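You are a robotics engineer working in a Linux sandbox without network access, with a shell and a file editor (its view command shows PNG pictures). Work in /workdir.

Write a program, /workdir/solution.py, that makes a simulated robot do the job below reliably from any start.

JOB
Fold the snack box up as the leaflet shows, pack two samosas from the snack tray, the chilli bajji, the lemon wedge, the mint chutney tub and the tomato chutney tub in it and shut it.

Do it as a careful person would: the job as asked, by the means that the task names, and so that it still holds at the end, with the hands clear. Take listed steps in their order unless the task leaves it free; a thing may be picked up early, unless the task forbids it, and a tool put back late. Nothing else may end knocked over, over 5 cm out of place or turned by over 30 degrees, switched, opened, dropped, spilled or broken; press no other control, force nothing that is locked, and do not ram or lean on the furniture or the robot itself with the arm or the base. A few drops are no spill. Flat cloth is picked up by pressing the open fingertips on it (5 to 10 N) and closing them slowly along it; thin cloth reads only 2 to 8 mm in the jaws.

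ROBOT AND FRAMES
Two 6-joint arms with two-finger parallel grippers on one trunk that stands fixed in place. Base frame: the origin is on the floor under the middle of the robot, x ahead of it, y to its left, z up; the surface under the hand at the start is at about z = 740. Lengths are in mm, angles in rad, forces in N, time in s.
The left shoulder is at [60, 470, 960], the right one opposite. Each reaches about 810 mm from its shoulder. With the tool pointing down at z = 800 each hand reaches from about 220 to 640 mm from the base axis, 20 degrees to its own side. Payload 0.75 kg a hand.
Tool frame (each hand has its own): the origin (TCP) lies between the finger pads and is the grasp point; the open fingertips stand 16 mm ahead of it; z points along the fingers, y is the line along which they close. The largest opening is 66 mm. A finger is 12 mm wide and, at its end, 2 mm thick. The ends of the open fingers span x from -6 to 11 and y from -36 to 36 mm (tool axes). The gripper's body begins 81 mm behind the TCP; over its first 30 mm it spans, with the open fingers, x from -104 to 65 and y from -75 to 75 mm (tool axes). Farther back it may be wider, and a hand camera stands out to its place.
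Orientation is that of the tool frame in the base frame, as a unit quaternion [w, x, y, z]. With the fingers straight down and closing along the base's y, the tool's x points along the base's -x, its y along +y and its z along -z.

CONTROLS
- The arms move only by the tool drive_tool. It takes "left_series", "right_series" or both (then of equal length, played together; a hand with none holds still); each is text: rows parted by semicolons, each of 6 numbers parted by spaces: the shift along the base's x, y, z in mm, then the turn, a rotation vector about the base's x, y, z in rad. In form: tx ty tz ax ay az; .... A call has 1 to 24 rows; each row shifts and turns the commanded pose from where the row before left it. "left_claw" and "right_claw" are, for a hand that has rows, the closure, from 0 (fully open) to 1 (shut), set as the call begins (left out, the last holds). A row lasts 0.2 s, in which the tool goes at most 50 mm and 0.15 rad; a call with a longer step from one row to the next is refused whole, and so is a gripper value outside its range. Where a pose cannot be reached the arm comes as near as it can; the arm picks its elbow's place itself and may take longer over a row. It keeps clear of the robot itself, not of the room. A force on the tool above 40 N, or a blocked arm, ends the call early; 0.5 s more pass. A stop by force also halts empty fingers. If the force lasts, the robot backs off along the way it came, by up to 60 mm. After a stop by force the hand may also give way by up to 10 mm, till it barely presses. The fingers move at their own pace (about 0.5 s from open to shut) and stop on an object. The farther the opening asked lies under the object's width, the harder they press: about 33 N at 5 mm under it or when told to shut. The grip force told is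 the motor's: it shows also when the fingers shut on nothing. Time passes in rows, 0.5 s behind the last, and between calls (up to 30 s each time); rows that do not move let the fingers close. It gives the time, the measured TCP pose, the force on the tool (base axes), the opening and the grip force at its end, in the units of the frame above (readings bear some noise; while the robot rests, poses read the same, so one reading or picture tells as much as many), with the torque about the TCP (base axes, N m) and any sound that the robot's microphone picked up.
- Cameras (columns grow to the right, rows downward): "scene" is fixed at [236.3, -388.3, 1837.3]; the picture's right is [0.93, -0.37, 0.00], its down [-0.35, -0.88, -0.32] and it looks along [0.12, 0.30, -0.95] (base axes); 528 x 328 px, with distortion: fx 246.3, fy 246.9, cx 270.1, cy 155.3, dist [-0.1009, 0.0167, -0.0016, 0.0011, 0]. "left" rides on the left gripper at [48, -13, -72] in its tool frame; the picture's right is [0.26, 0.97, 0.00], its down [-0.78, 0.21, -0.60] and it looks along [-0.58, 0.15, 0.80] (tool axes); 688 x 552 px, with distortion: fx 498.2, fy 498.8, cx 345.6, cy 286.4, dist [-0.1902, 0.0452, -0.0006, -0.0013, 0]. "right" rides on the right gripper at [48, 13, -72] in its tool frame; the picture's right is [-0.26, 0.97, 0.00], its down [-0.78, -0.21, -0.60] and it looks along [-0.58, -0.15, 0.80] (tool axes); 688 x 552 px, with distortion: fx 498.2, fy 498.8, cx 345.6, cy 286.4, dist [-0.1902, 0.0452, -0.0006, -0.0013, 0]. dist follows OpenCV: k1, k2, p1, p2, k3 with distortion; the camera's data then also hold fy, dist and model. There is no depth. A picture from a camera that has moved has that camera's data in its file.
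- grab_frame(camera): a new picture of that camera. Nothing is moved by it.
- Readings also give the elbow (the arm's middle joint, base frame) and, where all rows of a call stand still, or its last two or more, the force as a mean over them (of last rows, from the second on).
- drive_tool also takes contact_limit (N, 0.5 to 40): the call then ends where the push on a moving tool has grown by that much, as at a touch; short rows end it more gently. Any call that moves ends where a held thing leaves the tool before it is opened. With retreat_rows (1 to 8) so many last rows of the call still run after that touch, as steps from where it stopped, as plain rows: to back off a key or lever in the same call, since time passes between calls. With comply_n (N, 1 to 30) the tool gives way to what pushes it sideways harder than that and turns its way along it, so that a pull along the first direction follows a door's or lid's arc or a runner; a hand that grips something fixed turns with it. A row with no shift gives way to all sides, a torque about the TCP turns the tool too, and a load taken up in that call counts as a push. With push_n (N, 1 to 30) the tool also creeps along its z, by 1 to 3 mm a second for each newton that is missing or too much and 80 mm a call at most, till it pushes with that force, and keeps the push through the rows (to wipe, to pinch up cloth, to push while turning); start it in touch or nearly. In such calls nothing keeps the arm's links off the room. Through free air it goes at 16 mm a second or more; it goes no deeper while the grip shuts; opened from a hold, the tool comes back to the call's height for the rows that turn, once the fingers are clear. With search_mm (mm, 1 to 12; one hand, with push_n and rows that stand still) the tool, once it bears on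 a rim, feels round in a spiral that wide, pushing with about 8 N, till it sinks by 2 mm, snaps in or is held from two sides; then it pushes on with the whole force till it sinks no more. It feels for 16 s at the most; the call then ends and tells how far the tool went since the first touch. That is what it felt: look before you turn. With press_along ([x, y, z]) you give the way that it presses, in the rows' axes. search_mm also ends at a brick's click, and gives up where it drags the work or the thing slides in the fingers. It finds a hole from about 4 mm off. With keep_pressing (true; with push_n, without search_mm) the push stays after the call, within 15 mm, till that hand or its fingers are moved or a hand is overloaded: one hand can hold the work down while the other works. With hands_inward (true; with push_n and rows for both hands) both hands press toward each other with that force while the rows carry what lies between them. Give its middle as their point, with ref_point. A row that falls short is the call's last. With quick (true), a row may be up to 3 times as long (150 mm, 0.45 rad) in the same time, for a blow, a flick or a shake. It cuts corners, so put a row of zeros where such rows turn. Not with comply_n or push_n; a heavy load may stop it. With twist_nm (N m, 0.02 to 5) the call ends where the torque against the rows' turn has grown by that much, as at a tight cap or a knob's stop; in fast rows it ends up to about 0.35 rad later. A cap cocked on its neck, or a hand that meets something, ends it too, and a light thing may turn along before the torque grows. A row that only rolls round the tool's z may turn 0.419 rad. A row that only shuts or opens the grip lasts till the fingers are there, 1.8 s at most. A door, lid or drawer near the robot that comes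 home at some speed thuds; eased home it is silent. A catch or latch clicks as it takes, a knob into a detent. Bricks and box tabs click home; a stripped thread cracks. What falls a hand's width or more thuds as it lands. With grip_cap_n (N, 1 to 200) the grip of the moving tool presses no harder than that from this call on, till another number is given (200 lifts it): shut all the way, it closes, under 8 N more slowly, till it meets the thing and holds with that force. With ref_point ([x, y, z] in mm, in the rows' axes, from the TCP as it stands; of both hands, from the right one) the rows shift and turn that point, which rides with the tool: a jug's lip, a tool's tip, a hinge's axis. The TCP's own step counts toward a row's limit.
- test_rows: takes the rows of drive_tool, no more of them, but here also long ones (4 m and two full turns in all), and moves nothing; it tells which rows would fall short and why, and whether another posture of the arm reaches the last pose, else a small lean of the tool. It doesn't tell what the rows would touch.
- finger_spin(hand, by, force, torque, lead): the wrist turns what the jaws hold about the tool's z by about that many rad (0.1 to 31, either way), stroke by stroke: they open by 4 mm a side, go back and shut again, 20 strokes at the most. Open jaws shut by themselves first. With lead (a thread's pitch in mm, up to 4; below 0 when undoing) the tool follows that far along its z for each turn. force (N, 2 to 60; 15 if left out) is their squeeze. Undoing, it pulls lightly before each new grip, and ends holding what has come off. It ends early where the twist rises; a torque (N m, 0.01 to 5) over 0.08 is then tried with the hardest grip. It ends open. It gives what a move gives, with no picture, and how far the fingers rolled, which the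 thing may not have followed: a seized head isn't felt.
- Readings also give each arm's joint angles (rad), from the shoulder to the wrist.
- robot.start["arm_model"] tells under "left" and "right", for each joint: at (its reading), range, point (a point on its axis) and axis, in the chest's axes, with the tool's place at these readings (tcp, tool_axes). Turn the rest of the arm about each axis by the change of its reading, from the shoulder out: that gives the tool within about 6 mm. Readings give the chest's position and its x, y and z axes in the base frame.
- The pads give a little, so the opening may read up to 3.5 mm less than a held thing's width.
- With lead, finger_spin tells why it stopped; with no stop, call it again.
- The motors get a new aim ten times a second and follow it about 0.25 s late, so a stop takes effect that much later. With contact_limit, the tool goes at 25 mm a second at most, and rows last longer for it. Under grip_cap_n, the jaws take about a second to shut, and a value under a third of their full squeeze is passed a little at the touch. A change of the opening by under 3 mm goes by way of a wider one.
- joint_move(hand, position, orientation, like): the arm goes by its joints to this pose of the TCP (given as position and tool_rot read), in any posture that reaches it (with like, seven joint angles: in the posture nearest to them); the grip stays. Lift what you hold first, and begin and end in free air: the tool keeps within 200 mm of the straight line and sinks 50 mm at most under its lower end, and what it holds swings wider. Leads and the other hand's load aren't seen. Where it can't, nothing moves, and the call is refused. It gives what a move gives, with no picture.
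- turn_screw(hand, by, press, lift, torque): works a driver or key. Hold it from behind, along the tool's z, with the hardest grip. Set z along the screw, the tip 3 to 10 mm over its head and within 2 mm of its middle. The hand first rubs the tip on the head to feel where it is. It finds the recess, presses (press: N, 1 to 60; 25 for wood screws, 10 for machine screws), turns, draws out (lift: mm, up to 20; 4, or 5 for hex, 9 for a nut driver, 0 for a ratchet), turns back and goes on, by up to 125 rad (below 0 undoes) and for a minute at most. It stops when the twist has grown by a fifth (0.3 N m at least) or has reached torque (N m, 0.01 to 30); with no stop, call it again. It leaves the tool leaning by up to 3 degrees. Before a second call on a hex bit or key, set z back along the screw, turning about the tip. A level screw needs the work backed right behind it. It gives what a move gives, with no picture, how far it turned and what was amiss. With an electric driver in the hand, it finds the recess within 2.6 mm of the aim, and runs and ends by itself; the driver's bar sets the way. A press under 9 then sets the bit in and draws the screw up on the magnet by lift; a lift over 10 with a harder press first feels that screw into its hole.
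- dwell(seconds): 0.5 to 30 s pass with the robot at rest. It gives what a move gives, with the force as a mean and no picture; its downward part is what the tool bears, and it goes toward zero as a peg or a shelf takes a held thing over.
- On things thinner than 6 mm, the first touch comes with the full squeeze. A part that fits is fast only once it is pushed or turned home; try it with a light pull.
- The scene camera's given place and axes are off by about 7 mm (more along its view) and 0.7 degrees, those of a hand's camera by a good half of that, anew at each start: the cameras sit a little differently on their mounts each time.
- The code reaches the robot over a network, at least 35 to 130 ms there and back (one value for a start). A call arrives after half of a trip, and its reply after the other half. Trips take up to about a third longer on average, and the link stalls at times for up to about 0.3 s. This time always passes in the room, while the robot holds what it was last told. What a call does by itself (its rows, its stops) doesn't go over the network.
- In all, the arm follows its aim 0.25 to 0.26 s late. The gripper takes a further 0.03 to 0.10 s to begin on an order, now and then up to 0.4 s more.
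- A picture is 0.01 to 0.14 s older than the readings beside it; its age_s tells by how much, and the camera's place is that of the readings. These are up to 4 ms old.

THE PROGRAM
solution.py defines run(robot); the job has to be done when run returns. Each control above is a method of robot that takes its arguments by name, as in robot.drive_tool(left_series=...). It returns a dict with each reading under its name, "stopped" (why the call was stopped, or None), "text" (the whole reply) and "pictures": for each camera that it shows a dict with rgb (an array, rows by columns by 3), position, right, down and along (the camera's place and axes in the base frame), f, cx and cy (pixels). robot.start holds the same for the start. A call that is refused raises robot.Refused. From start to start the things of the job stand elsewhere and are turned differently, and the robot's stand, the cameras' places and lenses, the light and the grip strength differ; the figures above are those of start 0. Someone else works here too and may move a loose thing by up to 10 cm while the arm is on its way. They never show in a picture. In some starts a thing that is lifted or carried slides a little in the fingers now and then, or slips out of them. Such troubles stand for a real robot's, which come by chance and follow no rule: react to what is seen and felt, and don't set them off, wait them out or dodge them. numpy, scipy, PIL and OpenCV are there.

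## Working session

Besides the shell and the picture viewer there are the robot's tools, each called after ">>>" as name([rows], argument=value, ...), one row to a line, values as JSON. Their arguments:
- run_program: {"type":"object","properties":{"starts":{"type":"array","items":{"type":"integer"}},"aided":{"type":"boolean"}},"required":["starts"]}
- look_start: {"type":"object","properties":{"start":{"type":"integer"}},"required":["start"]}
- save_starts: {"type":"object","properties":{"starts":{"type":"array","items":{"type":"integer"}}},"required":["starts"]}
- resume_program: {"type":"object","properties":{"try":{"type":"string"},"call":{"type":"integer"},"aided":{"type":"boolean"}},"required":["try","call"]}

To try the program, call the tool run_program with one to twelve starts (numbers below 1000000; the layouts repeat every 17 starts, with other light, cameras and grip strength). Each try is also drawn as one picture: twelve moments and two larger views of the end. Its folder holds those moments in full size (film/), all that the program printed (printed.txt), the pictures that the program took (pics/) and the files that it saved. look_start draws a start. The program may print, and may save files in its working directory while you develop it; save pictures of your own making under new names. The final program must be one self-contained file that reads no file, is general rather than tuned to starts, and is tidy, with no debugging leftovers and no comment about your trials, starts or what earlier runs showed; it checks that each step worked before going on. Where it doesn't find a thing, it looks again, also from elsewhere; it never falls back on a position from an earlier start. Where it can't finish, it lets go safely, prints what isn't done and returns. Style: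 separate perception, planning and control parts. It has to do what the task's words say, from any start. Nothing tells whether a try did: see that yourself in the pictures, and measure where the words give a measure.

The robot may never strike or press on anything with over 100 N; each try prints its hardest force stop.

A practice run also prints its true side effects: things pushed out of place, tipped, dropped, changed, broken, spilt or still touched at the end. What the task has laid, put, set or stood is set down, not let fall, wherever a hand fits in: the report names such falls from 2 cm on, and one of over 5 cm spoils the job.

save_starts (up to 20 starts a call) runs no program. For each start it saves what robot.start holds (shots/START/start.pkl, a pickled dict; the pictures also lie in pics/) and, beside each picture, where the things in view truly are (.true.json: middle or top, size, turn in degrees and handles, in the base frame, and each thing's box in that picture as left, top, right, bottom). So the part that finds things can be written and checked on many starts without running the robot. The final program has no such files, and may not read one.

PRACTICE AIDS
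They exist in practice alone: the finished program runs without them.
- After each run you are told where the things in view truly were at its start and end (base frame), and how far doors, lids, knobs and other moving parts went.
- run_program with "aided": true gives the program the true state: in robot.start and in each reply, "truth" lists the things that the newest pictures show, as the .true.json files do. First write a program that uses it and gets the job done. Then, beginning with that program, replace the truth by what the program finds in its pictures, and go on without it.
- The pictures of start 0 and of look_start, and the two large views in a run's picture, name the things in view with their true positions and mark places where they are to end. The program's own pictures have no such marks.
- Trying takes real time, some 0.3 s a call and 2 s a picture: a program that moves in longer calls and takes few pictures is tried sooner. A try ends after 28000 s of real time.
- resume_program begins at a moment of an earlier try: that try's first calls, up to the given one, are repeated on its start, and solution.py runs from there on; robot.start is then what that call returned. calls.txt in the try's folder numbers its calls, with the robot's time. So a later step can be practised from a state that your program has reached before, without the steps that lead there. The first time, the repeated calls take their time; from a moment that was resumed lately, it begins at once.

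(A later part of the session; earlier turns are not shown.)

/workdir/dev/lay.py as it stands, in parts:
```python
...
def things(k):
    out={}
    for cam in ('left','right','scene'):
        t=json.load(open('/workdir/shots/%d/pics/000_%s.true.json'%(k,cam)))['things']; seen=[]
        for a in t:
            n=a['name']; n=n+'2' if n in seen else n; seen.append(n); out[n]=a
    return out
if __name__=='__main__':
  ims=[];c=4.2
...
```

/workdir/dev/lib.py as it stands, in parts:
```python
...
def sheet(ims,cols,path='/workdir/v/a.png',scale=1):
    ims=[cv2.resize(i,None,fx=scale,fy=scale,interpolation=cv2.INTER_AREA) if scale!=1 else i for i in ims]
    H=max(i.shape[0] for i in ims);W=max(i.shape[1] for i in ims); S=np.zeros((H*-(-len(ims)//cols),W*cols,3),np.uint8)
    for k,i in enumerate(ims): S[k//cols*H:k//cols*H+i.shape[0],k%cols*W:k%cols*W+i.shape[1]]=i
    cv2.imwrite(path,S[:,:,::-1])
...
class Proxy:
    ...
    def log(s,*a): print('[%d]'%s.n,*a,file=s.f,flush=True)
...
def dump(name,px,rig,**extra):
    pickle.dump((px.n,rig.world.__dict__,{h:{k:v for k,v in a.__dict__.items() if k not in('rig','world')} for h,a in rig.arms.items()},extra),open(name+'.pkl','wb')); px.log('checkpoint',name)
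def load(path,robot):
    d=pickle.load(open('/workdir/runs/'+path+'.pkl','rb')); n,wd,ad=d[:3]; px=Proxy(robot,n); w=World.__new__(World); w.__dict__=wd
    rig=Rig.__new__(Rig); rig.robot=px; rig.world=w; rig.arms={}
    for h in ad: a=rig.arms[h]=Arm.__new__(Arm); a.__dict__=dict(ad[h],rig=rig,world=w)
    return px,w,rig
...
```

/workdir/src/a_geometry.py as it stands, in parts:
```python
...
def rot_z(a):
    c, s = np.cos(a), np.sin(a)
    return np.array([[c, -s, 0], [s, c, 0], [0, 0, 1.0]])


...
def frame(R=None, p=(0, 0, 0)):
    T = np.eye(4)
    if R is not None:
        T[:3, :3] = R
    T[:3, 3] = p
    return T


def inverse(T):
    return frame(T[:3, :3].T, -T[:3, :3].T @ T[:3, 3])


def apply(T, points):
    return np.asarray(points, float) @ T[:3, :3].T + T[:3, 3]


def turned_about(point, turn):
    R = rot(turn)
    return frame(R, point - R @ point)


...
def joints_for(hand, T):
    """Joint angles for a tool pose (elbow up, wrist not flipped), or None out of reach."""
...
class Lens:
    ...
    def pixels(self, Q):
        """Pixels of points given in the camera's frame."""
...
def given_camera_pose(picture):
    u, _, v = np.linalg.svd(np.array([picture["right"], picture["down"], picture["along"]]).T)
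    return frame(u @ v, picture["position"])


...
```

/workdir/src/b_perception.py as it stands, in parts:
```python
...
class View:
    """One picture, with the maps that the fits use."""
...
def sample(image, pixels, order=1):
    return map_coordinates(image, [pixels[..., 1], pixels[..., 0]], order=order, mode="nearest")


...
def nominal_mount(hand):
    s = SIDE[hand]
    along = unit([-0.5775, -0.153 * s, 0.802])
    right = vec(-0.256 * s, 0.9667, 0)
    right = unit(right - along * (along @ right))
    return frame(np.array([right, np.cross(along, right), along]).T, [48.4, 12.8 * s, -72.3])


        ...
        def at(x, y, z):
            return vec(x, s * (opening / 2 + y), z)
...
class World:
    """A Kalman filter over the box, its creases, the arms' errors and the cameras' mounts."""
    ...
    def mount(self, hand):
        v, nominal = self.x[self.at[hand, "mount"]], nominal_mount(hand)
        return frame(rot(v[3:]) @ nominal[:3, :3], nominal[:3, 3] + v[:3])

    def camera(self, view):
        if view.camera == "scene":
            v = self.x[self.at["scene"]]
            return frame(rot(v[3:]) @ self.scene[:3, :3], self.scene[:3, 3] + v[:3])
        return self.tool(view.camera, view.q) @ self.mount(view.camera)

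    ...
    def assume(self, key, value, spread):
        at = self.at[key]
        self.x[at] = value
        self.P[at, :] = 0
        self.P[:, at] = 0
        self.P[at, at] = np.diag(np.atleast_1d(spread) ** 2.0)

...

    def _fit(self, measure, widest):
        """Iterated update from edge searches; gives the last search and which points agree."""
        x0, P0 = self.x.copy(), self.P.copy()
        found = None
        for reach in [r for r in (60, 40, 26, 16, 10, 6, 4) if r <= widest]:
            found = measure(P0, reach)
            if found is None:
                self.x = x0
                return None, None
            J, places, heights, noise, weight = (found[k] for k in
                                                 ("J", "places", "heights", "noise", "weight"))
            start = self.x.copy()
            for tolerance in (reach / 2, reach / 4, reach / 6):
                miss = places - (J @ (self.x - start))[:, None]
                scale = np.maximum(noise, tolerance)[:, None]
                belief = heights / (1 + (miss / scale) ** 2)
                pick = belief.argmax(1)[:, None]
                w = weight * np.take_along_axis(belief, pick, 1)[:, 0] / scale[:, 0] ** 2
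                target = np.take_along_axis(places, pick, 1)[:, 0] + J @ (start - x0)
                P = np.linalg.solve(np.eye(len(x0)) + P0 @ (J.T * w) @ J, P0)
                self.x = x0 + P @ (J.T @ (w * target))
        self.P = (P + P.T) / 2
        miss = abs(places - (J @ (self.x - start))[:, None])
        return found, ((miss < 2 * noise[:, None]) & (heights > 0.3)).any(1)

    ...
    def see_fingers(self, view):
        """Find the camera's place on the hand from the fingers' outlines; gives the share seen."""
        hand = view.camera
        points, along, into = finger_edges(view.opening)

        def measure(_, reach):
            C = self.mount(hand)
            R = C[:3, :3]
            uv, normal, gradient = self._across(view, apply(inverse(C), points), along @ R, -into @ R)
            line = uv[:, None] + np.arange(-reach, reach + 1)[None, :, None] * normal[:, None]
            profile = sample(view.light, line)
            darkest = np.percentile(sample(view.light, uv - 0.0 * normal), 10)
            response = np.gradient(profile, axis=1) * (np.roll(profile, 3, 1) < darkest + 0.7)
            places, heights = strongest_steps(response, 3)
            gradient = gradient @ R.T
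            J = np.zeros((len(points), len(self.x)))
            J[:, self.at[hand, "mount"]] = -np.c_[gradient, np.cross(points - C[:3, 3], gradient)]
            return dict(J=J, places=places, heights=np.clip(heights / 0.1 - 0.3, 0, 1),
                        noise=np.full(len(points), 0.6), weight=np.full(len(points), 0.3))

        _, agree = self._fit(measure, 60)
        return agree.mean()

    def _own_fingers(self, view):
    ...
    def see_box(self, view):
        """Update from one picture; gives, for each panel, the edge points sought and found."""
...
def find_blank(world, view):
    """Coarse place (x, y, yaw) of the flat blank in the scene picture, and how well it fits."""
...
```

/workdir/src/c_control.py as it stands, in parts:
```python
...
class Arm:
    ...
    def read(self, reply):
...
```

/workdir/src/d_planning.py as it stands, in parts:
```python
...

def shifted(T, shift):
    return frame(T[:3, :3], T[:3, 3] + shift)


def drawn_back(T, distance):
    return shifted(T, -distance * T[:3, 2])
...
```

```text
truly, at the end (base frame, mm): snack box middle [362.0, -20.0, 741.0], turned 165.0 degrees; samosa middle [375.0, 367.0, 762.0], turned -128.0 degrees; snack box inside top [361.0, -22.0, 743.0], turned 165.0 degrees; samosa middle [406.0, 426.0, 762.0], turned 172.0 degrees; chilli bajji middle [400.0, 268.0, 756.0], turned -98.0 degrees; lemon wedge middle [342.0, 271.0, 755.0], turned -88.0 degrees; mint chutney tub middle [549.0, -372.0, 755.0], turned -14.0 degrees; tomato chutney tub middle [376.0, -478.0, 755.0], turned -30.0 degrees; snack tray middle [380.0, 337.0, 746.0], turned 172.0 degrees; snack box lid flap middle [269.0, -355.0, 741.0], turned to 0.0 degrees (shut 90.0, open 0.0); snack box left lid wing middle [405.0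, -281.0, 741.0], turned to 0.0 degrees (shut 90.0, open 0.0); snack box lid middle [299.0, -248.0, 741.0], turned to 0.0 degrees (shut 90.0, open 0.0); snack box left back ear middle [446.0, -168.0, 741.0], turned to 0.0 degrees (shut 90.0, open 0.0); snack box inner wall middle [408.0, 148.0, 741.0], turned to 0.0 degrees (shut 90.0, open 0.0); snack box right lid wing middle [191.0, -222.0, 741.0], turned to 0.0 degrees (shut 90.0, open 0.0); snack box back wall middle [329.0, -137.0, 741.0], turned to -0.0 degrees (shut 90.0, open 0.0)
truly, parts that move: snack box back wall turns from 90 (shut) to 0 (open) degrees: -0 at the start, -0 to -0 on the way, -0 at the end; snack box right back ear turns from 90 (shut) to 0 (open) degrees: 0 at the start, 0 to 0 on the way, 0 at the end; snack box inner wall turns from 90 (shut) to 0 (open) degrees: 0 at the start, 0 to 0 on the way, 0 at the end; snack box left back ear turns from 90 (shut) to 0 (open) degrees: 0 at the start, 0 to 0 on the way, 0 at the end; snack box lid turns from 90 (shut) to 0 (open) degrees: 0 at the start, 0 to 0 on the way, 0 at the end; snack box wall top turns from 90 (shut) to 0 (open) degrees: -0 at the start, -0 to -0 on the way, -0 at the end; snack box right side turns from 90 (shut) to 0 (open) degrees: 0 at the start, 0 to 0 on the way, 0 at the end; snack box lid flap turns from 90 (shut) to 0 (open) degrees: 0 at the start, 0 to 0 on the way, 0 at the end
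Traceback (most recent call last):
  File "solution.py", line 7, in run
    pickle.dump(([(v.camera,v.q,v.opening,v.rgb,v.lens) for v in V],w.__dict__,px.truth),open('views.pkl','wb')); jdump('cal',job)
    ~~~~~~~~~~~^^^^^^^^^^^^^^^^^^^^^^^^^^^^^^^^^^^^^^^^^^^^^^^^^^^^^^^^^^^^^^^^^^^^^^^^^^^^^^^^^^^^^^^^^^^^^^^^^
_pickle.PicklingError: Can't pickle <class '<run_path>.Lens'>: import of module '<run_path>' failed

start 10: the program crashed; ended at 22 s after 19 calls; force stops 0; side effects: none; picture: runs/041_start10/film.png
truly, at the start (base frame, mm): snack box middle [419.0, 44.0, 741.0], turned -176.0 degrees; samosa middle [577.0, 458.0, 762.0], turned -146.0 degrees; snack box inside top [419.0, 43.0, 743.0], turned -176.0 degrees; samosa middle [594.0, 393.0, 762.0], turned -86.0 degrees; chilli bajji middle [678.0, 337.0, 756.0], turned -56.0 degrees; lemon wedge middle [634.0, 300.0, 755.0], turned -46.0 degrees; mint chutney tub middle [360.0, -512.0, 755.0], turned -71.0 degrees; tomato chutney tub middle [368.0, -385.0, 755.0], turned 74.0 degrees; snack box right back ear middle [307.0, -84.0, 741.0], turned to 0.0 degrees (shut 90.0, open 0.0); snack box back wall middle [428.0, -76.0, 741.0], turned to -0.0 degrees (shut 90.0, open 0.0); snack box right lid wing middle [325.0, -202.0, 741.0], turned to 0.0 degrees (shut 90.0, open 0.0); snack box right side middle [299.0, 36.0, 741.0], turned to 0.0 degrees (shut 90.0, open 0.0); snack box lid middle [435.0, -192.0, 741.0], turned to 0.0 degrees (shut 90.0, open 0.0); snack box left back ear middle [548.0, -68.0, 741.0], turned to 0.0 degrees (shut 90.0, open 0.0); snack box left lid wing middle [546.0, -187.0, 741.0], turned to 0.0 degrees (shut 90.0, open 0.0); snack box left side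 middle [540.0, 52.0, 741.0], turned to 0.0 degrees (shut 90.0, open 0.0)
truly, at the end (base frame, mm): snack box middle [419.0, 44.0, 741.0], turned -176.0 degrees; samosa middle [577.0, 458.0, 762.0], turned -146.0 degrees; snack box inside top [419.0, 43.0, 743.0], turned -176.0 degrees; samosa middle [594.0, 393.0, 762.0], turned -86.0 degrees; chilli bajji middle [678.0, 337.0, 756.0], turned -56.0 degrees; lemon wedge middle [634.0, 300.0, 755.0], turned -46.0 degrees; mint chutney tub middle [360.0, -512.0, 755.0], turned -71.0 degrees; tomato chutney tub middle [368.0, -385.0, 755.0], turned 74.0 degrees; snack box lid flap middle [443.0, -302.0, 741.0], turned to 0.0 degrees (shut 90.0, open 0.0); snack box inner wall middle [407.0, 219.0, 741.0], turned to 0.0 degrees (shut 90.0, open 0.0); snack box right lid wing middle [325.0, -202.0, 741.0], turned to 0.0 degrees (shut 90.0, open 0.0); snack box lid middle [435.0, -192.0, 741.0], turned to 0.0 degrees (shut 90.0, open 0.0); snack box wall top middle [409.0, 192.0, 741.0], turned to -0.0 degrees (shut 90.0, open 0.0); snack tray middle [618.0, 374.0, 746.0], turned -146.0 degrees; snack box front wall middle [411.0, 165.0, 741.0], turned to -0.0 degrees (shut 90.0, open 0.0); snack box right front ear middle [291.0, 158.0, 741.0], turned to -0.0 degrees (shut 90.0, open 0.0)
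truly, parts that move: snack box right back ear turns from 90 (shut) to 0 (open) degrees: 0 at the start, 0 to 0 on the way, 0 at the end; snack box back wall turns from 90 (shut) to 0 (open) degrees: -0 at the start, -0 to -0 on the way, -0 at the end; snack box right lid wing turns from 90 (shut) to 0 (open) degrees: 0 at the start, 0 to 0 on the way, 0 at the end; snack box right side turns from 90 (shut) to 0 (open) degrees: 0 at the start, 0 to 0 on the way, 0 at the end; snack box lid turns from 90 (shut) to 0 (open) degrees: 0 at the start, 0 to 0 on the way, 0 at the end; snack box left back ear turns from 90 (shut) to 0 (open) degrees: 0 at the start, 0 to 0 on the way, 0 at the end; snack box left lid wing turns from 90 (shut) to 0 (open) degrees: 0 at the start, 0 to 0 on the way, 0 at the end; snack box left side turns from 90 (shut) to 0 (open) degrees: 0 at the start, 0 to 0 on the way, 0 at the end
Traceback (most recent call last):
  File "solution.py", line 7, in run
    pickle.dump(([(v.camera,v.q,v.opening,v.rgb,v.lens) for v in V],w.__dict__,px.truth),open('views.pkl','wb')); jdump('cal',job)
    ~~~~~~~~~~~^^^^^^^^^^^^^^^^^^^^^^^^^^^^^^^^^^^^^^^^^^^^^^^^^^^^^^^^^^^^^^^^^^^^^^^^^^^^^^^^^^^^^^^^^^^^^^^^^
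_pickle.PicklingError: Can't pickle <class '<run_path>.Lens'>: import of module '<run_path>' failed

start 14: the program crashed; ended at 22 s after 19 calls; force stops 0; side effects: none; picture: runs/041_start14/film.png
truly, at the start (base frame, mm): snack box middle [448.0, -47.0, 741.0], turned 173.0 degrees; samosa middle [583.0, 335.0, 762.0], turned 161.0 degrees; snack box inside top [448.0, -49.0, 743.0], turned 173.0 degrees; samosa middle [650.0, 324.0, 762.0], turned 101.0 degrees; chilli bajji middle [498.0, 280.0, 756.0], turned -169.0 degrees; lemon wedge middle [483.0, 336.0, 755.0], turned -159.0 degrees; mint chutney tub middle [395.0, -500.0, 755.0], turned -27.0 degrees; tomato chutney tub middle [587.0, -502.0, 755.0], turned -36.0 degrees; snack box back wall middle [433.0, -167.0, 741.0], turned to -0.0 degrees (shut 90.0, open 0.0); snack box lid middle [418.0, -282.0, 741.0], turned to 0.0 degrees (shut 90.0, open 0.0); snack box right back ear middle [313.0, -151.0, 741.0], turned to 0.0 degrees (shut 90.0, open 0.0); snack box right lid wing middle [307.0, -270.0, 741.0], turned to 0.0 degrees (shut 90.0, open 0.0); snack box left back ear middle [552.0, -182.0, 741.0], turned to 0.0 degrees (shut 90.0, open 0.0); snack box left lid wing middle [527.0, -299.0, 741.0], turned to 0.0 degrees (shut 90.0, open 0.0); snack box right side middle [328.0, -32.0, 741.0], turned to 0.0 degrees (shut 90.0, open 0.0); snack box inner wall middle [471.0, 126.0, 741.0], turned to 0.0 degrees (shut 90.0, open 0.0)
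truly, at the end (base frame, mm): snack box middle [448.0, -47.0, 741.0], turned 173.0 degrees; samosa middle [583.0, 335.0, 762.0], turned 161.0 degrees; snack box inside top [448.0, -49.0, 743.0], turned 173.0 degrees; samosa middle [650.0, 324.0, 762.0], turned 101.0 degrees; chilli bajji middle [498.0, 280.0, 756.0], turned -169.0 degrees; lemon wedge middle [483.0, 336.0, 755.0], turned -159.0 degrees; mint chutney tub middle [395.0, -500.0, 755.0], turned -27.0 degrees; tomato chutney tub middle [587.0, -502.0, 755.0], turned -36.0 degrees; snack box lid flap middle [403.0, -392.0, 741.0], turned to 0.0 degrees (shut 90.0, open 0.0); snack box lid middle [418.0, -282.0, 741.0], turned to 0.0 degrees (shut 90.0, open 0.0); snack box right lid wing middle [307.0, -270.0, 741.0], turned to 0.0 degrees (shut 90.0, open 0.0); snack box left lid wing middle [527.0, -299.0, 741.0], turned to 0.0 degrees (shut 90.0, open 0.0); snack tray middle [556.0, 321.0, 746.0], turned 101.0 degrees; snack box back wall middle [433.0, -167.0, 741.0], turned to -0.0 degrees (shut 90.0, open 0.0); snack box right back ear middle [313.0, -151.0, 741.0], turned to 0.0 degrees (shut 90.0, open 0.0); snack box left back ear middle [552.0, -182.0, 741.0], turned to 0.0 degrees (shut 90.0, open 0.0)
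truly, parts that move: snack box back wall turns from 90 (shut) to 0 (open) degrees: -0 at the start, -0 to -0 on the way, -0 at the end; snack box lid turns from 90 (shut) to 0 (open) degrees: 0 at the start, 0 to 0 on the way, 0 at the end; snack box right back ear turns from 90 (shut) to 0 (open) degrees: 0 at the start, 0 to 0 on the way, 0 at the end; snack box right lid wing turns from 90 (shut) to 0 (open) degrees: 0 at the start, 0 to 0 on the way, 0 at the end; snack box left back ear turns from 90 (shut) to 0 (open) degrees: 0 at the start, 0 to 0 on the way, 0 at the end; snack box left lid wing turns from 90 (shut) to 0 (open) degrees: 0 at the start, 0 to 0 on the way, 0 at the end; snack box right side turns from 90 (shut) to 0 (open) degrees: 0 at the start, 0 to 0 on the way, 0 at the end; snack box inner wall turns from 90 (shut) to 0 (open) degrees: 0 at the start, 0 to 0 on the way, 0 at the end
Traceback (most recent call last):
  File "solution.py", line 7, in run
    pickle.dump(([(v.camera,v.q,v.opening,v.rgb,v.lens) for v in V],w.__dict__,px.truth),open('views.pkl','wb')); jdump('cal',job)
    ~~~~~~~~~~~^^^^^^^^^^^^^^^^^^^^^^^^^^^^^^^^^^^^^^^^^^^^^^^^^^^^^^^^^^^^^^^^^^^^^^^^^^^^^^^^^^^^^^^^^^^^^^^^^
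_pickle.PicklingError: Can't pickle <class '<run_path>.Lens'>: import of module '<run_path>' failed

start 16: the program crashed; ended at 25 s after 19 calls; force stops 0; side effects: none; picture: runs/041_start16/film.png
truly, at the start (base frame, mm): snack box middle [375.0, 76.0, 741.0], turned 176.0 degrees; samosa middle [508.0, 491.0, 762.0], turned -150.0 degrees; snack box inside top [375.0, 74.0, 743.0], turned 176.0 degrees; samosa middle [519.0, 424.0, 762.0], turned -90.0 degrees; chilli bajji middle [598.0, 361.0, 756.0], turned -60.0 degrees; lemon wedge middle [551.0, 329.0, 755.0], turned -51.0 degrees; mint chutney tub middle [327.0, -348.0, 755.0], turned -151.0 degrees; tomato chutney tub middle [338.0, -503.0, 755.0], turned 9.0 degrees; snack box inner wall middle [389.0, 250.0, 741.0], turned to 0.0 degrees (shut 90.0, open 0.0); snack box wall top middle [387.0, 223.0, 741.0], turned to -0.0 degrees (shut 90.0, open 0.0); snack box front wall middle [384.0, 196.0, 741.0], turned to -0.0 degrees (shut 90.0, open 0.0); snack box left front ear middle [505.0, 189.0, 741.0], turned to -0.0 degrees (shut 90.0, open 0.0); snack box right back ear middle [246.0, -35.0, 741.0], turned to 0.0 degrees (shut 90.0, open 0.0); snack tray middle [541.0, 404.0, 746.0], turned -150.0 degrees; snack box right front ear middle [264.0, 207.0, 741.0], turned to -0.0 degrees (shut 90.0, open 0.0); snack box back wall middle [366.0, -45.0, 741.0], turned to -0.0 degrees (shut 90.0, open 0.0)
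truly, at the end (base frame, mm): snack box middle [375.0, 76.0, 741.0], turned 176.0 degrees; samosa middle [508.0, 491.0, 762.0], turned -150.0 degrees; snack box inside top [375.0, 74.0, 743.0], turned 176.0 degrees; samosa middle [519.0, 424.0, 762.0], turned -90.0 degrees; chilli bajji middle [598.0, 361.0, 756.0], turned -60.0 degrees; lemon wedge middle [551.0, 329.0, 755.0], turned -51.0 degrees; mint chutney tub middle [327.0, -348.0, 755.0], turned -151.0 degrees; tomato chutney tub middle [338.0, -503.0, 755.0], turned 9.0 degrees; snack box lid flap middle [349.0, -271.0, 741.0], turned to 0.0 degrees (shut 90.0, open 0.0); snack box inner wall middle [389.0, 250.0, 741.0], turned to 0.0 degrees (shut 90.0, open 0.0); snack tray middle [541.0, 404.0, 746.0], turned -150.0 degrees; snack box wall top middle [387.0, 223.0, 741.0], turned to -0.0 degrees (shut 90.0, open 0.0); snack box front wall middle [384.0, 196.0, 741.0], turned to -0.0 degrees (shut 90.0, open 0.0); snack box right front ear middle [264.0, 207.0, 741.0], turned to -0.0 degrees (shut 90.0, open 0.0); snack box lid middle [358.0, -160.0, 741.0], turned to 0.0 degrees (shut 90.0, open 0.0); snack box left front ear middle [505.0, 189.0, 741.0], turned to -0.0 degrees (shut 90.0, open 0.0)
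truly, parts that move: snack box inner wall turns from 90 (shut) to 0 (open) degrees: 0 at the start, 0 to 0 on the way, 0 at the end; snack box wall top turns from 90 (shut) to 0 (open) degrees: -0 at the start, -0 to -0 on the way, -0 at the end; snack box front wall turns from 90 (shut) to 0 (open) degrees: -0 at the start, -0 to -0 on the way, -0 at the end; snack box left front ear turns from 90 (shut) to 0 (open) degrees: -0 at the start, -0 to -0 on the way, -0 at the end; snack box right back ear turns from 90 (shut) to 0 (open) degrees: 0 at the start, 0 to 0 on the way, 0 at the end; snack box right front ear turns from 90 (shut) to 0 (open) degrees: -0 at the start, -0 to -0 on the way, -0 at the end; snack box back wall turns from 90 (shut) to 0 (open) degrees: -0 at the start, -0 to -0 on the way, -0 at the end; snack box lid flap turns from 90 (shut) to 0 (open) degrees: 0 at the start, 0 to 0 on the way, 0 at the end
Traceback (most recent call last):
  File "solution.py", line 7, in run
    pickle.dump(([(v.camera,v.q,v.opening,v.rgb,v.lens) for v in V],w.__dict__,px.truth),open('views.pkl','wb')); jdump('cal',job)
    ~~~~~~~~~~~^^^^^^^^^^^^^^^^^^^^^^^^^^^^^^^^^^^^^^^^^^^^^^^^^^^^^^^^^^^^^^^^^^^^^^^^^^^^^^^^^^^^^^^^^^^^^^^^^
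_pickle.PicklingError: Can't pickle <class '<run_path>.Lens'>: import of module '<run_path>' failed
```

```bash
cd /workdir; for d in $(ls -d runs/* | tail -12); do echo $d $(grep -E ' t[012] |want|got|blank|fingers' $d/dbg.txt | cut -d']' -f2-); done
```

```text
runs/041_start0 t0 13:33:09 fingers 0.8833333333333333 fingers 1.0 blank [465. 0. 1.15] 0.7906309 t1 13:33:41
runs/041_start1 t0 13:33:52 fingers 0.9166666666666666 fingers 1.0 blank [485. 70. 1.57] 0.8540908 t1 13:34:17
runs/041_start10 t0 13:33:50 fingers 0.9166666666666666 fingers 1.0 blank [430. 40. 1.62] 0.9009111 t1 13:34:16
runs/041_start14 t0 13:33:50 fingers 0.8333333333333334 fingers 1.0 blank [450. -70. 1.41] 0.72905916 t1 13:34:17
runs/041_start16 t0 13:33:09 fingers 0.9333333333333333 fingers 1.0 blank [370. 75. 1.52] 0.75615424 t1 13:33:42
runs/041_start2 t0 13:33:30 fingers 0.95 fingers 0.35 blank [430. -60. 1.41] 0.57150656 t1 13:34:01
runs/041_start3 t0 13:33:29 fingers 0.75 fingers 0.6333333333333333 blank [ 425. -190. -1.05] 0.8970941 t1 13:33:59
runs/041_start4 t0 13:33:52 fingers 0.8 fingers 1.0 blank [385. 0. 1.47] 0.7913856 t1 13:34:18
runs/041_start5 t0 13:33:28 fingers 0.9833333333333333 fingers 1.0 blank [415. 75. 1.52] 0.8736126 t1 13:33:57
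runs/041_start6 t0 13:33:09 fingers 0.9833333333333333 fingers 1.0 blank [335. 35. 1.47] 0.8406647 t1 13:33:41
runs/041_start7 t0 13:33:26 fingers 0.7666666666666667 fingers 1.0 blank [360. -70. 1.88] 0.9144487 t1 13:33:58
runs/041_start9 t0 13:33:09 fingers 0.65 fingers 1.0 blank [360. -10. 1.31] 0.73130614 t1 13:33:42
```

View /workdir/v/a.png

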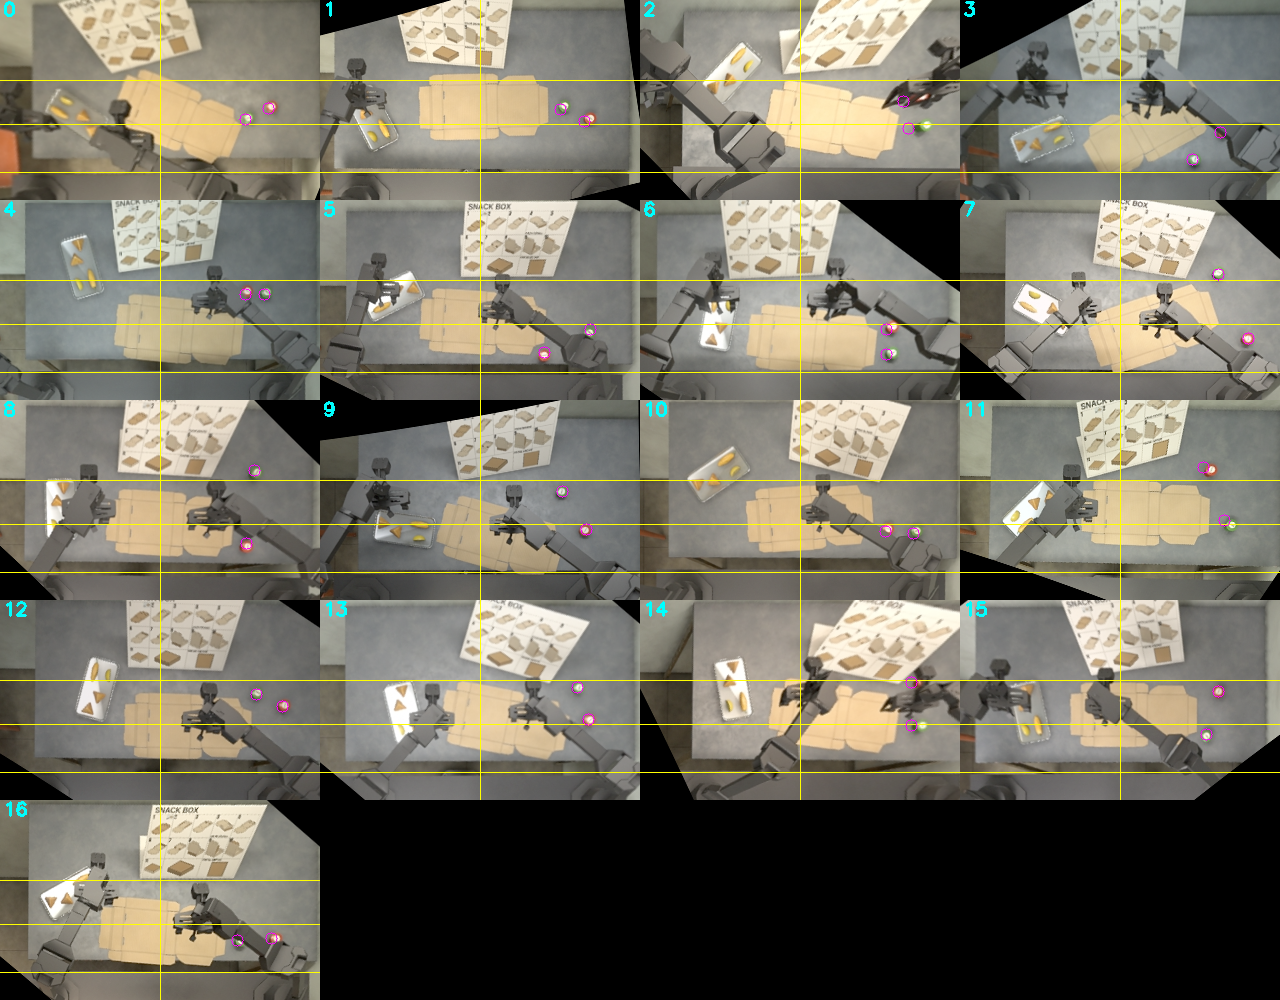

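```bash
cd /workdir; ls runs/041_start2/pics | tr '\n' ' '; cat runs/041_start2/calls.txt | tr '\n' ';'; cut -c1-100 runs/041_start2/dbg.txt; cat >> dev/lib.py <<'E'

def pic(path):
    p=json.load(open(path[:-4]+'.json')); p['rgb']=cv2.imread(path)[:,:,::-1].copy(); return p
def view_of(path,opening=66):
    p=pic(path); cam=os.path.basename(path)[:-4].split('_')[1]
    if cam=='scene': return View(cam,p)
    return View(cam,p,joints_for(cam,given_camera_pose(p)@inverse(nominal_mount(cam))),opening)
E
python3 - <<'E'
exec(open('/workdir/dev/lib.py').read())
ims=[]
for k in (0,2,3,4,7,9):
    f=sorted(glob.glob('runs/041_start%d/pics/*.png'%k)); f=[x for x in f if 'scene' not in x and '000_' not in x]
    ims+=[pic(x)['rgb'] for x in f[:2]+f[-2:]]
sheet(ims,4,scale=.5)
E
```

```text
000_left.json 000_left.png 000_right.json 000_right.png 000_scene.json 000_scene.png 002_left.json 002_left.png 003_right.json 003_right.png 004_scene.json 004_scene.png 006_left.json 006_left.png 007_right.json 007_right.png 010_left.json 010_left.png 011_right.json 011_right.png 014_left.json 014_left.png 015_right.json 015_right.png 018_left.json 018_left.png 019_right.json 019_right.png 021_left.json 021_left.png 022_right.json 022_right.png 1 3.0 s drive_tool;2 3.1 s grab_frame;3 3.3 s grab_frame;4 3.4 s grab_frame;5 6.8 s drive_tool;6 7.0 s grab_frame;7 7.2 s grab_frame;8 9.5 s drive_tool;9 9.6 s grab_frame;10 9.8 s grab_frame;11 14.5 s drive_tool;12 14.6 s grab_frame;13 14.8 s grab_frame;14 19.9 s drive_tool;15 20.0 s grab_frame;16 20.2 s grab_frame;17 23.1 s drive_tool;18 23.2 s grab_frame;19 23.4 s grab_frame;[0] t0 13:33:30
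[3] fingers 0.95
[3] fingers 0.35
[4] blank [430.   -60.     1.41] 0.57150656
[4] look scene 004 [211 178] err [0. 0.] 0.0 |  | box [424.0, -28.0, 741.0] 170.0 tilt 0 | 
[6] look left 006 [86 86] err [4.6 2.5] 0.0 |  | box [424.0, -28.0, 741.0] 170.0 tilt 0 | 
[7] look right 007 [90 89] err [ 8.1 -0.3] 0.2 |  | box [424.0, -28.0, 741.0] 170.0 tilt 0 | 
[9] look left 009 [46 46] err [8.4 0.9] 0.4 |  | box [424.0, -28.0, 741.0] 170.0 tilt 0 | 
[10] look right 010 [46 45] err [6.9 1.6] 0.4 |  | box [424.0, -28.0, 741.0] 170.0 tilt 0 | 
[12] look left 012 [143 133] err [7.7 2.2] 0.4 |  | box [424.0, -28.0, 741.0] 170.0 tilt 0 | 
[13] look right 013 [96 95] err [7.2 3.4] 0.3 |  | box [424.0, -28.0, 741.0] 170.0 tilt 0 | 
[15] look left 015 [81 81] err [7.2 3.5] 0.3 |  | box [424.0, -28.0, 741.0] 170.0 tilt 0 | 
[16] look right 016 [85 84] err [7.2 3.6] 0.2 |  | box [424.0, -28.0, 741.0] 170.0 tilt 0 | 
[16] t1 13:34:01
```

View /workdir/v/a.png

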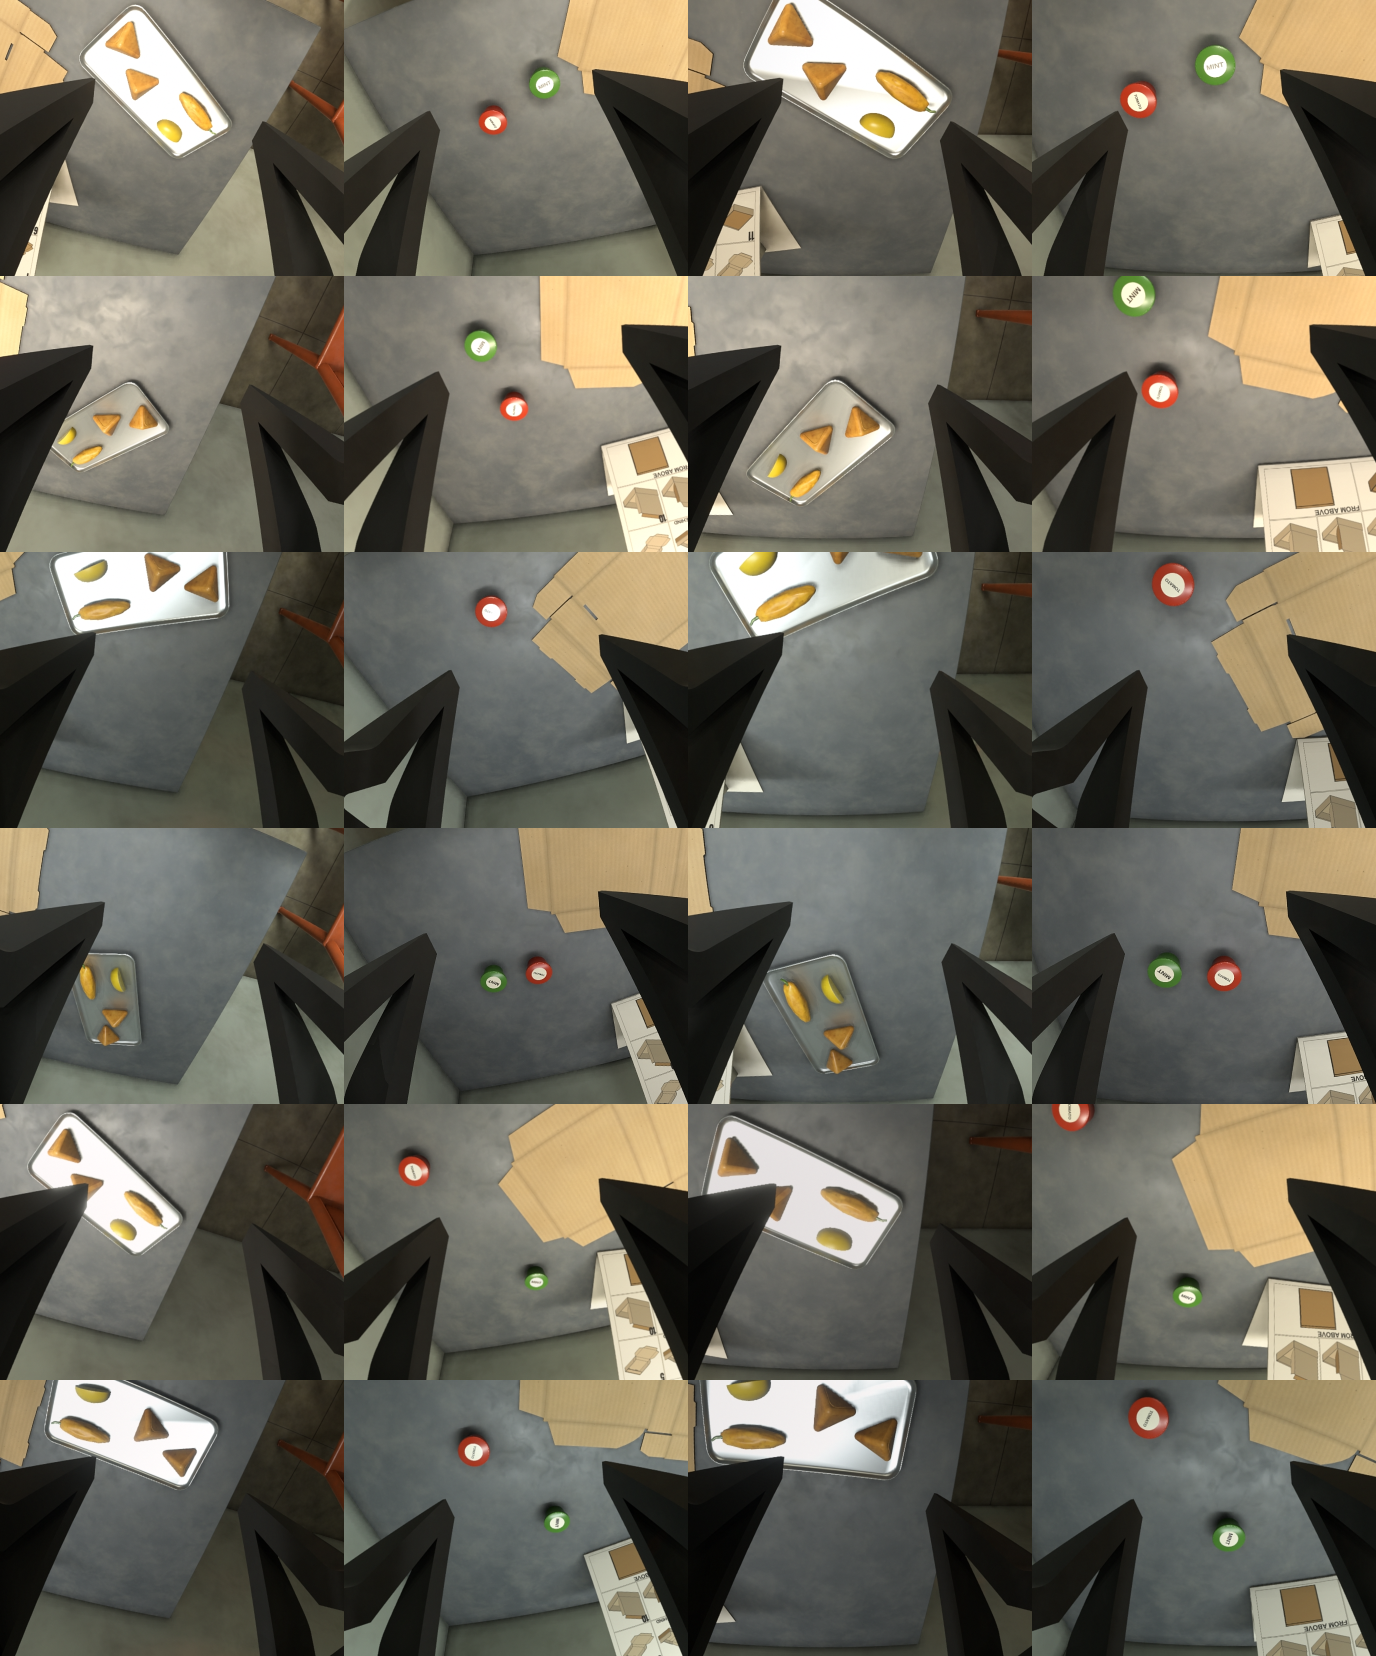

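```bash
cd /workdir; python3 - <<'E'
s=open('src/b_perception.py').read()
s=s.replace('''    def _fit(self, measure, widest):
        """Iterated update from edge searches; gives the last search and which points agree."""
        x0, P0 = self.x.copy(), self.P.copy()
        found = None
''','''    def _fit(self, measure, widest, guess=0.0):
        """Iterated update from edge searches; gives the last search and which points agree."""
        x0, P0 = self.x.copy(), self.P.copy()
        self.x = x0 + guess
        found = None
''')
s=s.replace('''        _, agree = self._fit(measure, 60)
        return agree.mean()
''','''        dark = np.clip(view.light - np.percentile(view.light, 8), 0, 0.6)

        def contrast(shift):
            Q = apply(inverse(shifted(self.mount(hand), shift)), [points, points + 0.3 * into])
            edge, inside = view.lens.pixels(Q)
            step = 12 * (inside - edge) / np.linalg.norm(inside - edge, axis=1, keepdims=True)
            return (sample(dark, edge - step) - sample(dark, edge + step)).sum()

        guess = np.zeros(len(self.x))
        guess[self.at[hand, "mount"]][:3] = max(product(range(-12, 13, 2), repeat=3), key=contrast)
        _, agree = self._fit(measure, 26, guess)
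        return agree.mean()
''')
s=s.replace("np.percentile(sample(view.light, uv - 0.0 * normal), 10)","np.percentile(sample(view.light, uv), 10)")
open('src/b_perception.py','w').write(s)
d=open('src/d_planning.py').read(); a=open('src/a_geometry.py').read()
blk='''def shifted(T, shift):
    return frame(T[:3, :3], T[:3, 3] + shift)


'''
d=d.replace(blk,''); a=a.replace("def turned_about(",blk+"def turned_about(")
open('src/d_planning.py','w').write(d); open('src/a_geometry.py','w').write(a)
E
cat > dev/p1.py <<'E'
exec(open('/workdir/dev/lib.py').read())
for k in (0,1,2,3,4,5,6,7,9,10,14,16):
    d='runs/041_start%d/pics/'%k; V=[view_of(f) for f in sorted(glob.glob(d+'*.png'))][3:]
    w=World(pic(d+'000_scene.png')); t=time.time(); s=[w.see_fingers(v) for v in V[:2]]; t=time.time()-t
    p,f=find_blank(w,V[2]); w.assume('box',p,[8,8,.04]); r=[np.sum(list(w.see_box(v).values()),0) for v in V[2:11]]
    print(k,np.round(s,2),'%.1fs'%t,w.x[w.at['left','mount']][:3],w.x[w.at['right','mount']][:3],'%.2f'%min(a[1]/a[0] for a in r[1:]),w.x[:3])
    pickle.dump(w.__dict__,open('dev/w%d.pkl'%k,'wb'))
E
python3 dev/p1.py; python3 - <<'E'
exec(open('/workdir/dev/lib.py').read())
ims=[]
for k in (0,2,4,7,9,14):
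  for n in ('021_left','022_right'):
    f=glob.glob('runs/041_start%d/pics/*%s.png'%(k,n[3:])); v=view_of(sorted(f)[-1]); L=np.log(v.smooth+12); a=L[...,0]-L[...,1]; b=L[...,1]-L[...,2]
    m=v.hidden==0; a0,b0=np.median(a[m]),np.median(b[m]); a=a-a0;b=b-b0
    H=np.histogram2d(b[m],a[m],bins=(200,340),range=((-.3,1.7),(-1,2.4)))[0][::-1]; im=np.repeat((255-np.clip(np.log1p(H)*70,0,255)).astype(np.uint8)[...,None],3,2).copy()
    for x in(-.5,0,.5,1,1.5): cv2.line(im,(int((x+1)*100),0),(int((x+1)*100),200),(255,150,150),1); cv2.line(im,(0,int((1.7-x)*100)),(340,int((1.7-x)*100)),(255,150,150),1)
    cv2.putText(im,'%d %.2f %.2f'%(k,a0,b0),(200,15),0,.5,(0,0,255),1); ims.append(im)
sheet(ims,4)
E
```

```text
0 [0.88 1.  ] 0.4s [-0.21 -2.07  5.18] [-1.12  1.24  0.46] 0.98 [458.81  11.4    1.17]
1 [0.92 1.  ] 0.4s [ 4.01  0.   -7.38] [ 2.37  0.74 -2.62] 0.96 [464.59  73.84   1.6 ]
2 [0.97 0.95] 0.4s [ 0.54  1.18 -3.97] [-9.2  -7.79  6.92] 0.93 [415.81 -31.03   1.39]
3 [0.75 1.  ] 0.4s [ 4.35 -0.8  -2.04] [ 7.97 -2.22 -7.19] 0.90 [ 431.45 -187.99   -1.06]
4 [0.8 1. ] 0.4s [-0.96 -4.22 -0.49] [-5.98 -0.12  3.68] 0.95 [376.57   0.04   1.47]
5 [0.98 1.  ] 0.4s [2.06 1.27 4.76] [-4.98 -3.86  4.05] 0.95 [431.13  63.55   1.52]
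6 [0.98 1.  ] 0.4s [-3.95  2.04 -1.54] [ 3.67  1.51 -2.14] 0.96 [329.61  42.94   1.47]
7 [0.77 1.  ] 0.4s [2.13 1.32 2.21] [ 1.26 -1.44 -1.06] 0.95 [356.09 -81.19   1.9 ]
9 [0.65 1.  ] 0.4s [-0.67 -1.56  3.55] [ 4.9  -2.61 -1.38] 0.92 [363.97 -21.38   1.29]
10 [0.92 1.  ] 0.4s [ 1.57  0.52 -4.58] [-2.49  1.78  2.81] 0.92 [420.32  40.95   1.64]
14 [0.83 1.  ] 0.4s [-2.17 -3.15  0.27] [ 2.11 -4.2  -2.26] 0.94 [447.83 -46.11   1.44]
16 [0.93 1.  ] 0.4s [-1.74  5.12  6.02] [ 2.89 -2.57 -5.15] 0.92 [375.05  79.74   1.49]
```

View /workdir/v/a.png

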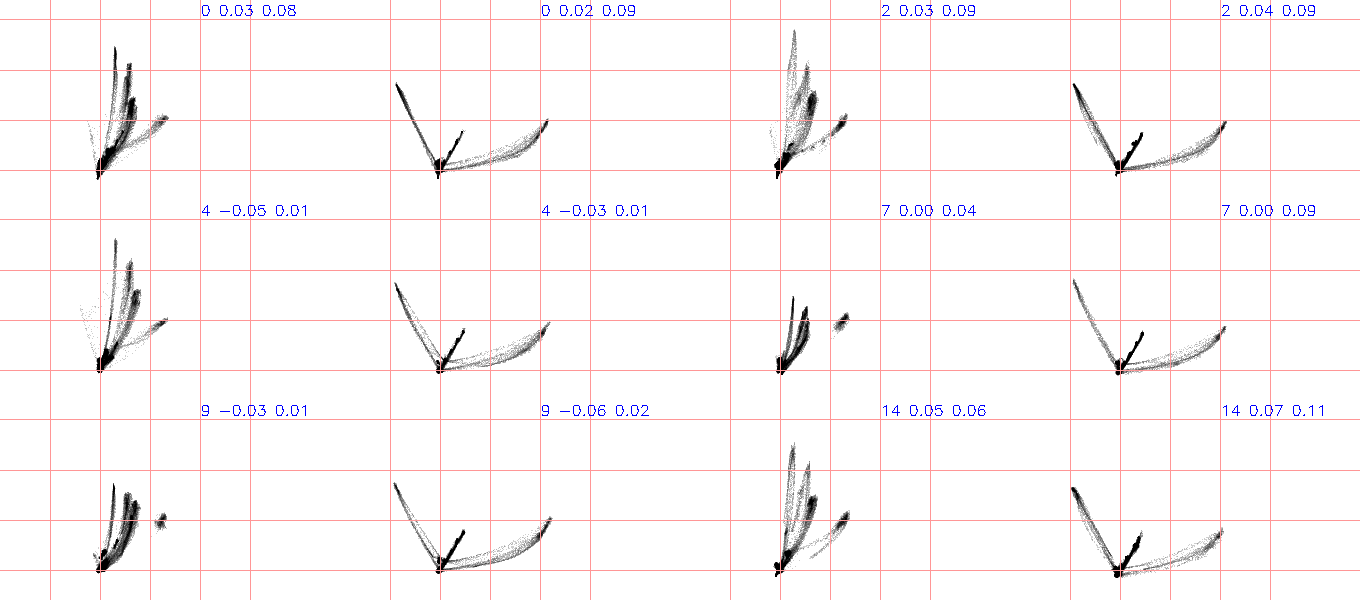

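```bash
cd /workdir; python3 - <<'E'
exec(open('/workdir/dev/lib.py').read())
sys.path.insert(0,'dev'); 
exec(open('dev/lay.py').read().split("if __name__")[0])
ims=[]
for k in (0,9,3,6,1):
    w=World.__new__(World); w.__dict__=pickle.load(open('dev/w%d.pkl'%k,'rb')); t=things(k); v=view_of(sorted(glob.glob('runs/041_start%d/pics/*left.png'%k))[-1]); C=w.camera(v)
    u=view_of(sorted(glob.glob('runs/041_start%d/pics/*right.png'%k))[-1])
    for n in ('samosa','samosa2','chilli bajji','lemon wedge','mint chutney tub','tomato chutney tub'):
        a=t[n]; vv=u if 'tub' in n else v; C=w.camera(vv); g=np.arange(-52,52,.5); X,Y=np.meshgrid(g,-g); P=apply(frame(rot_z(rad(a['yaw'])),(*a['centre'][:2],a['foot_top_z'][0]+3)),np.stack([X,Y,0*X],-1))
        uv=vv.lens.pixels(apply(inverse(C),P)).astype(np.float32); im=cv2.remap(vv.rgb,uv[...,0],uv[...,1],cv2.INTER_CUBIC)
        e=apply(inverse(frame(rot_z(rad(a['yaw'])),(*a['centre'][:2],744))),C[:3,3]); cv2.putText(im,'%.2f %.2f'%(-e[0]/e[2],-e[1]/e[2]),(2,12),0,.45,(255,0,0),1)
        s=a['size']; cv2.rectangle(im,(int(104-s[0]),int(104-s[1])),(int(104+s[0]),int(104+s[1])),(0,0,255),1); ims.append(im)
sheet(ims,6)
E
```

```text
(no output)
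```

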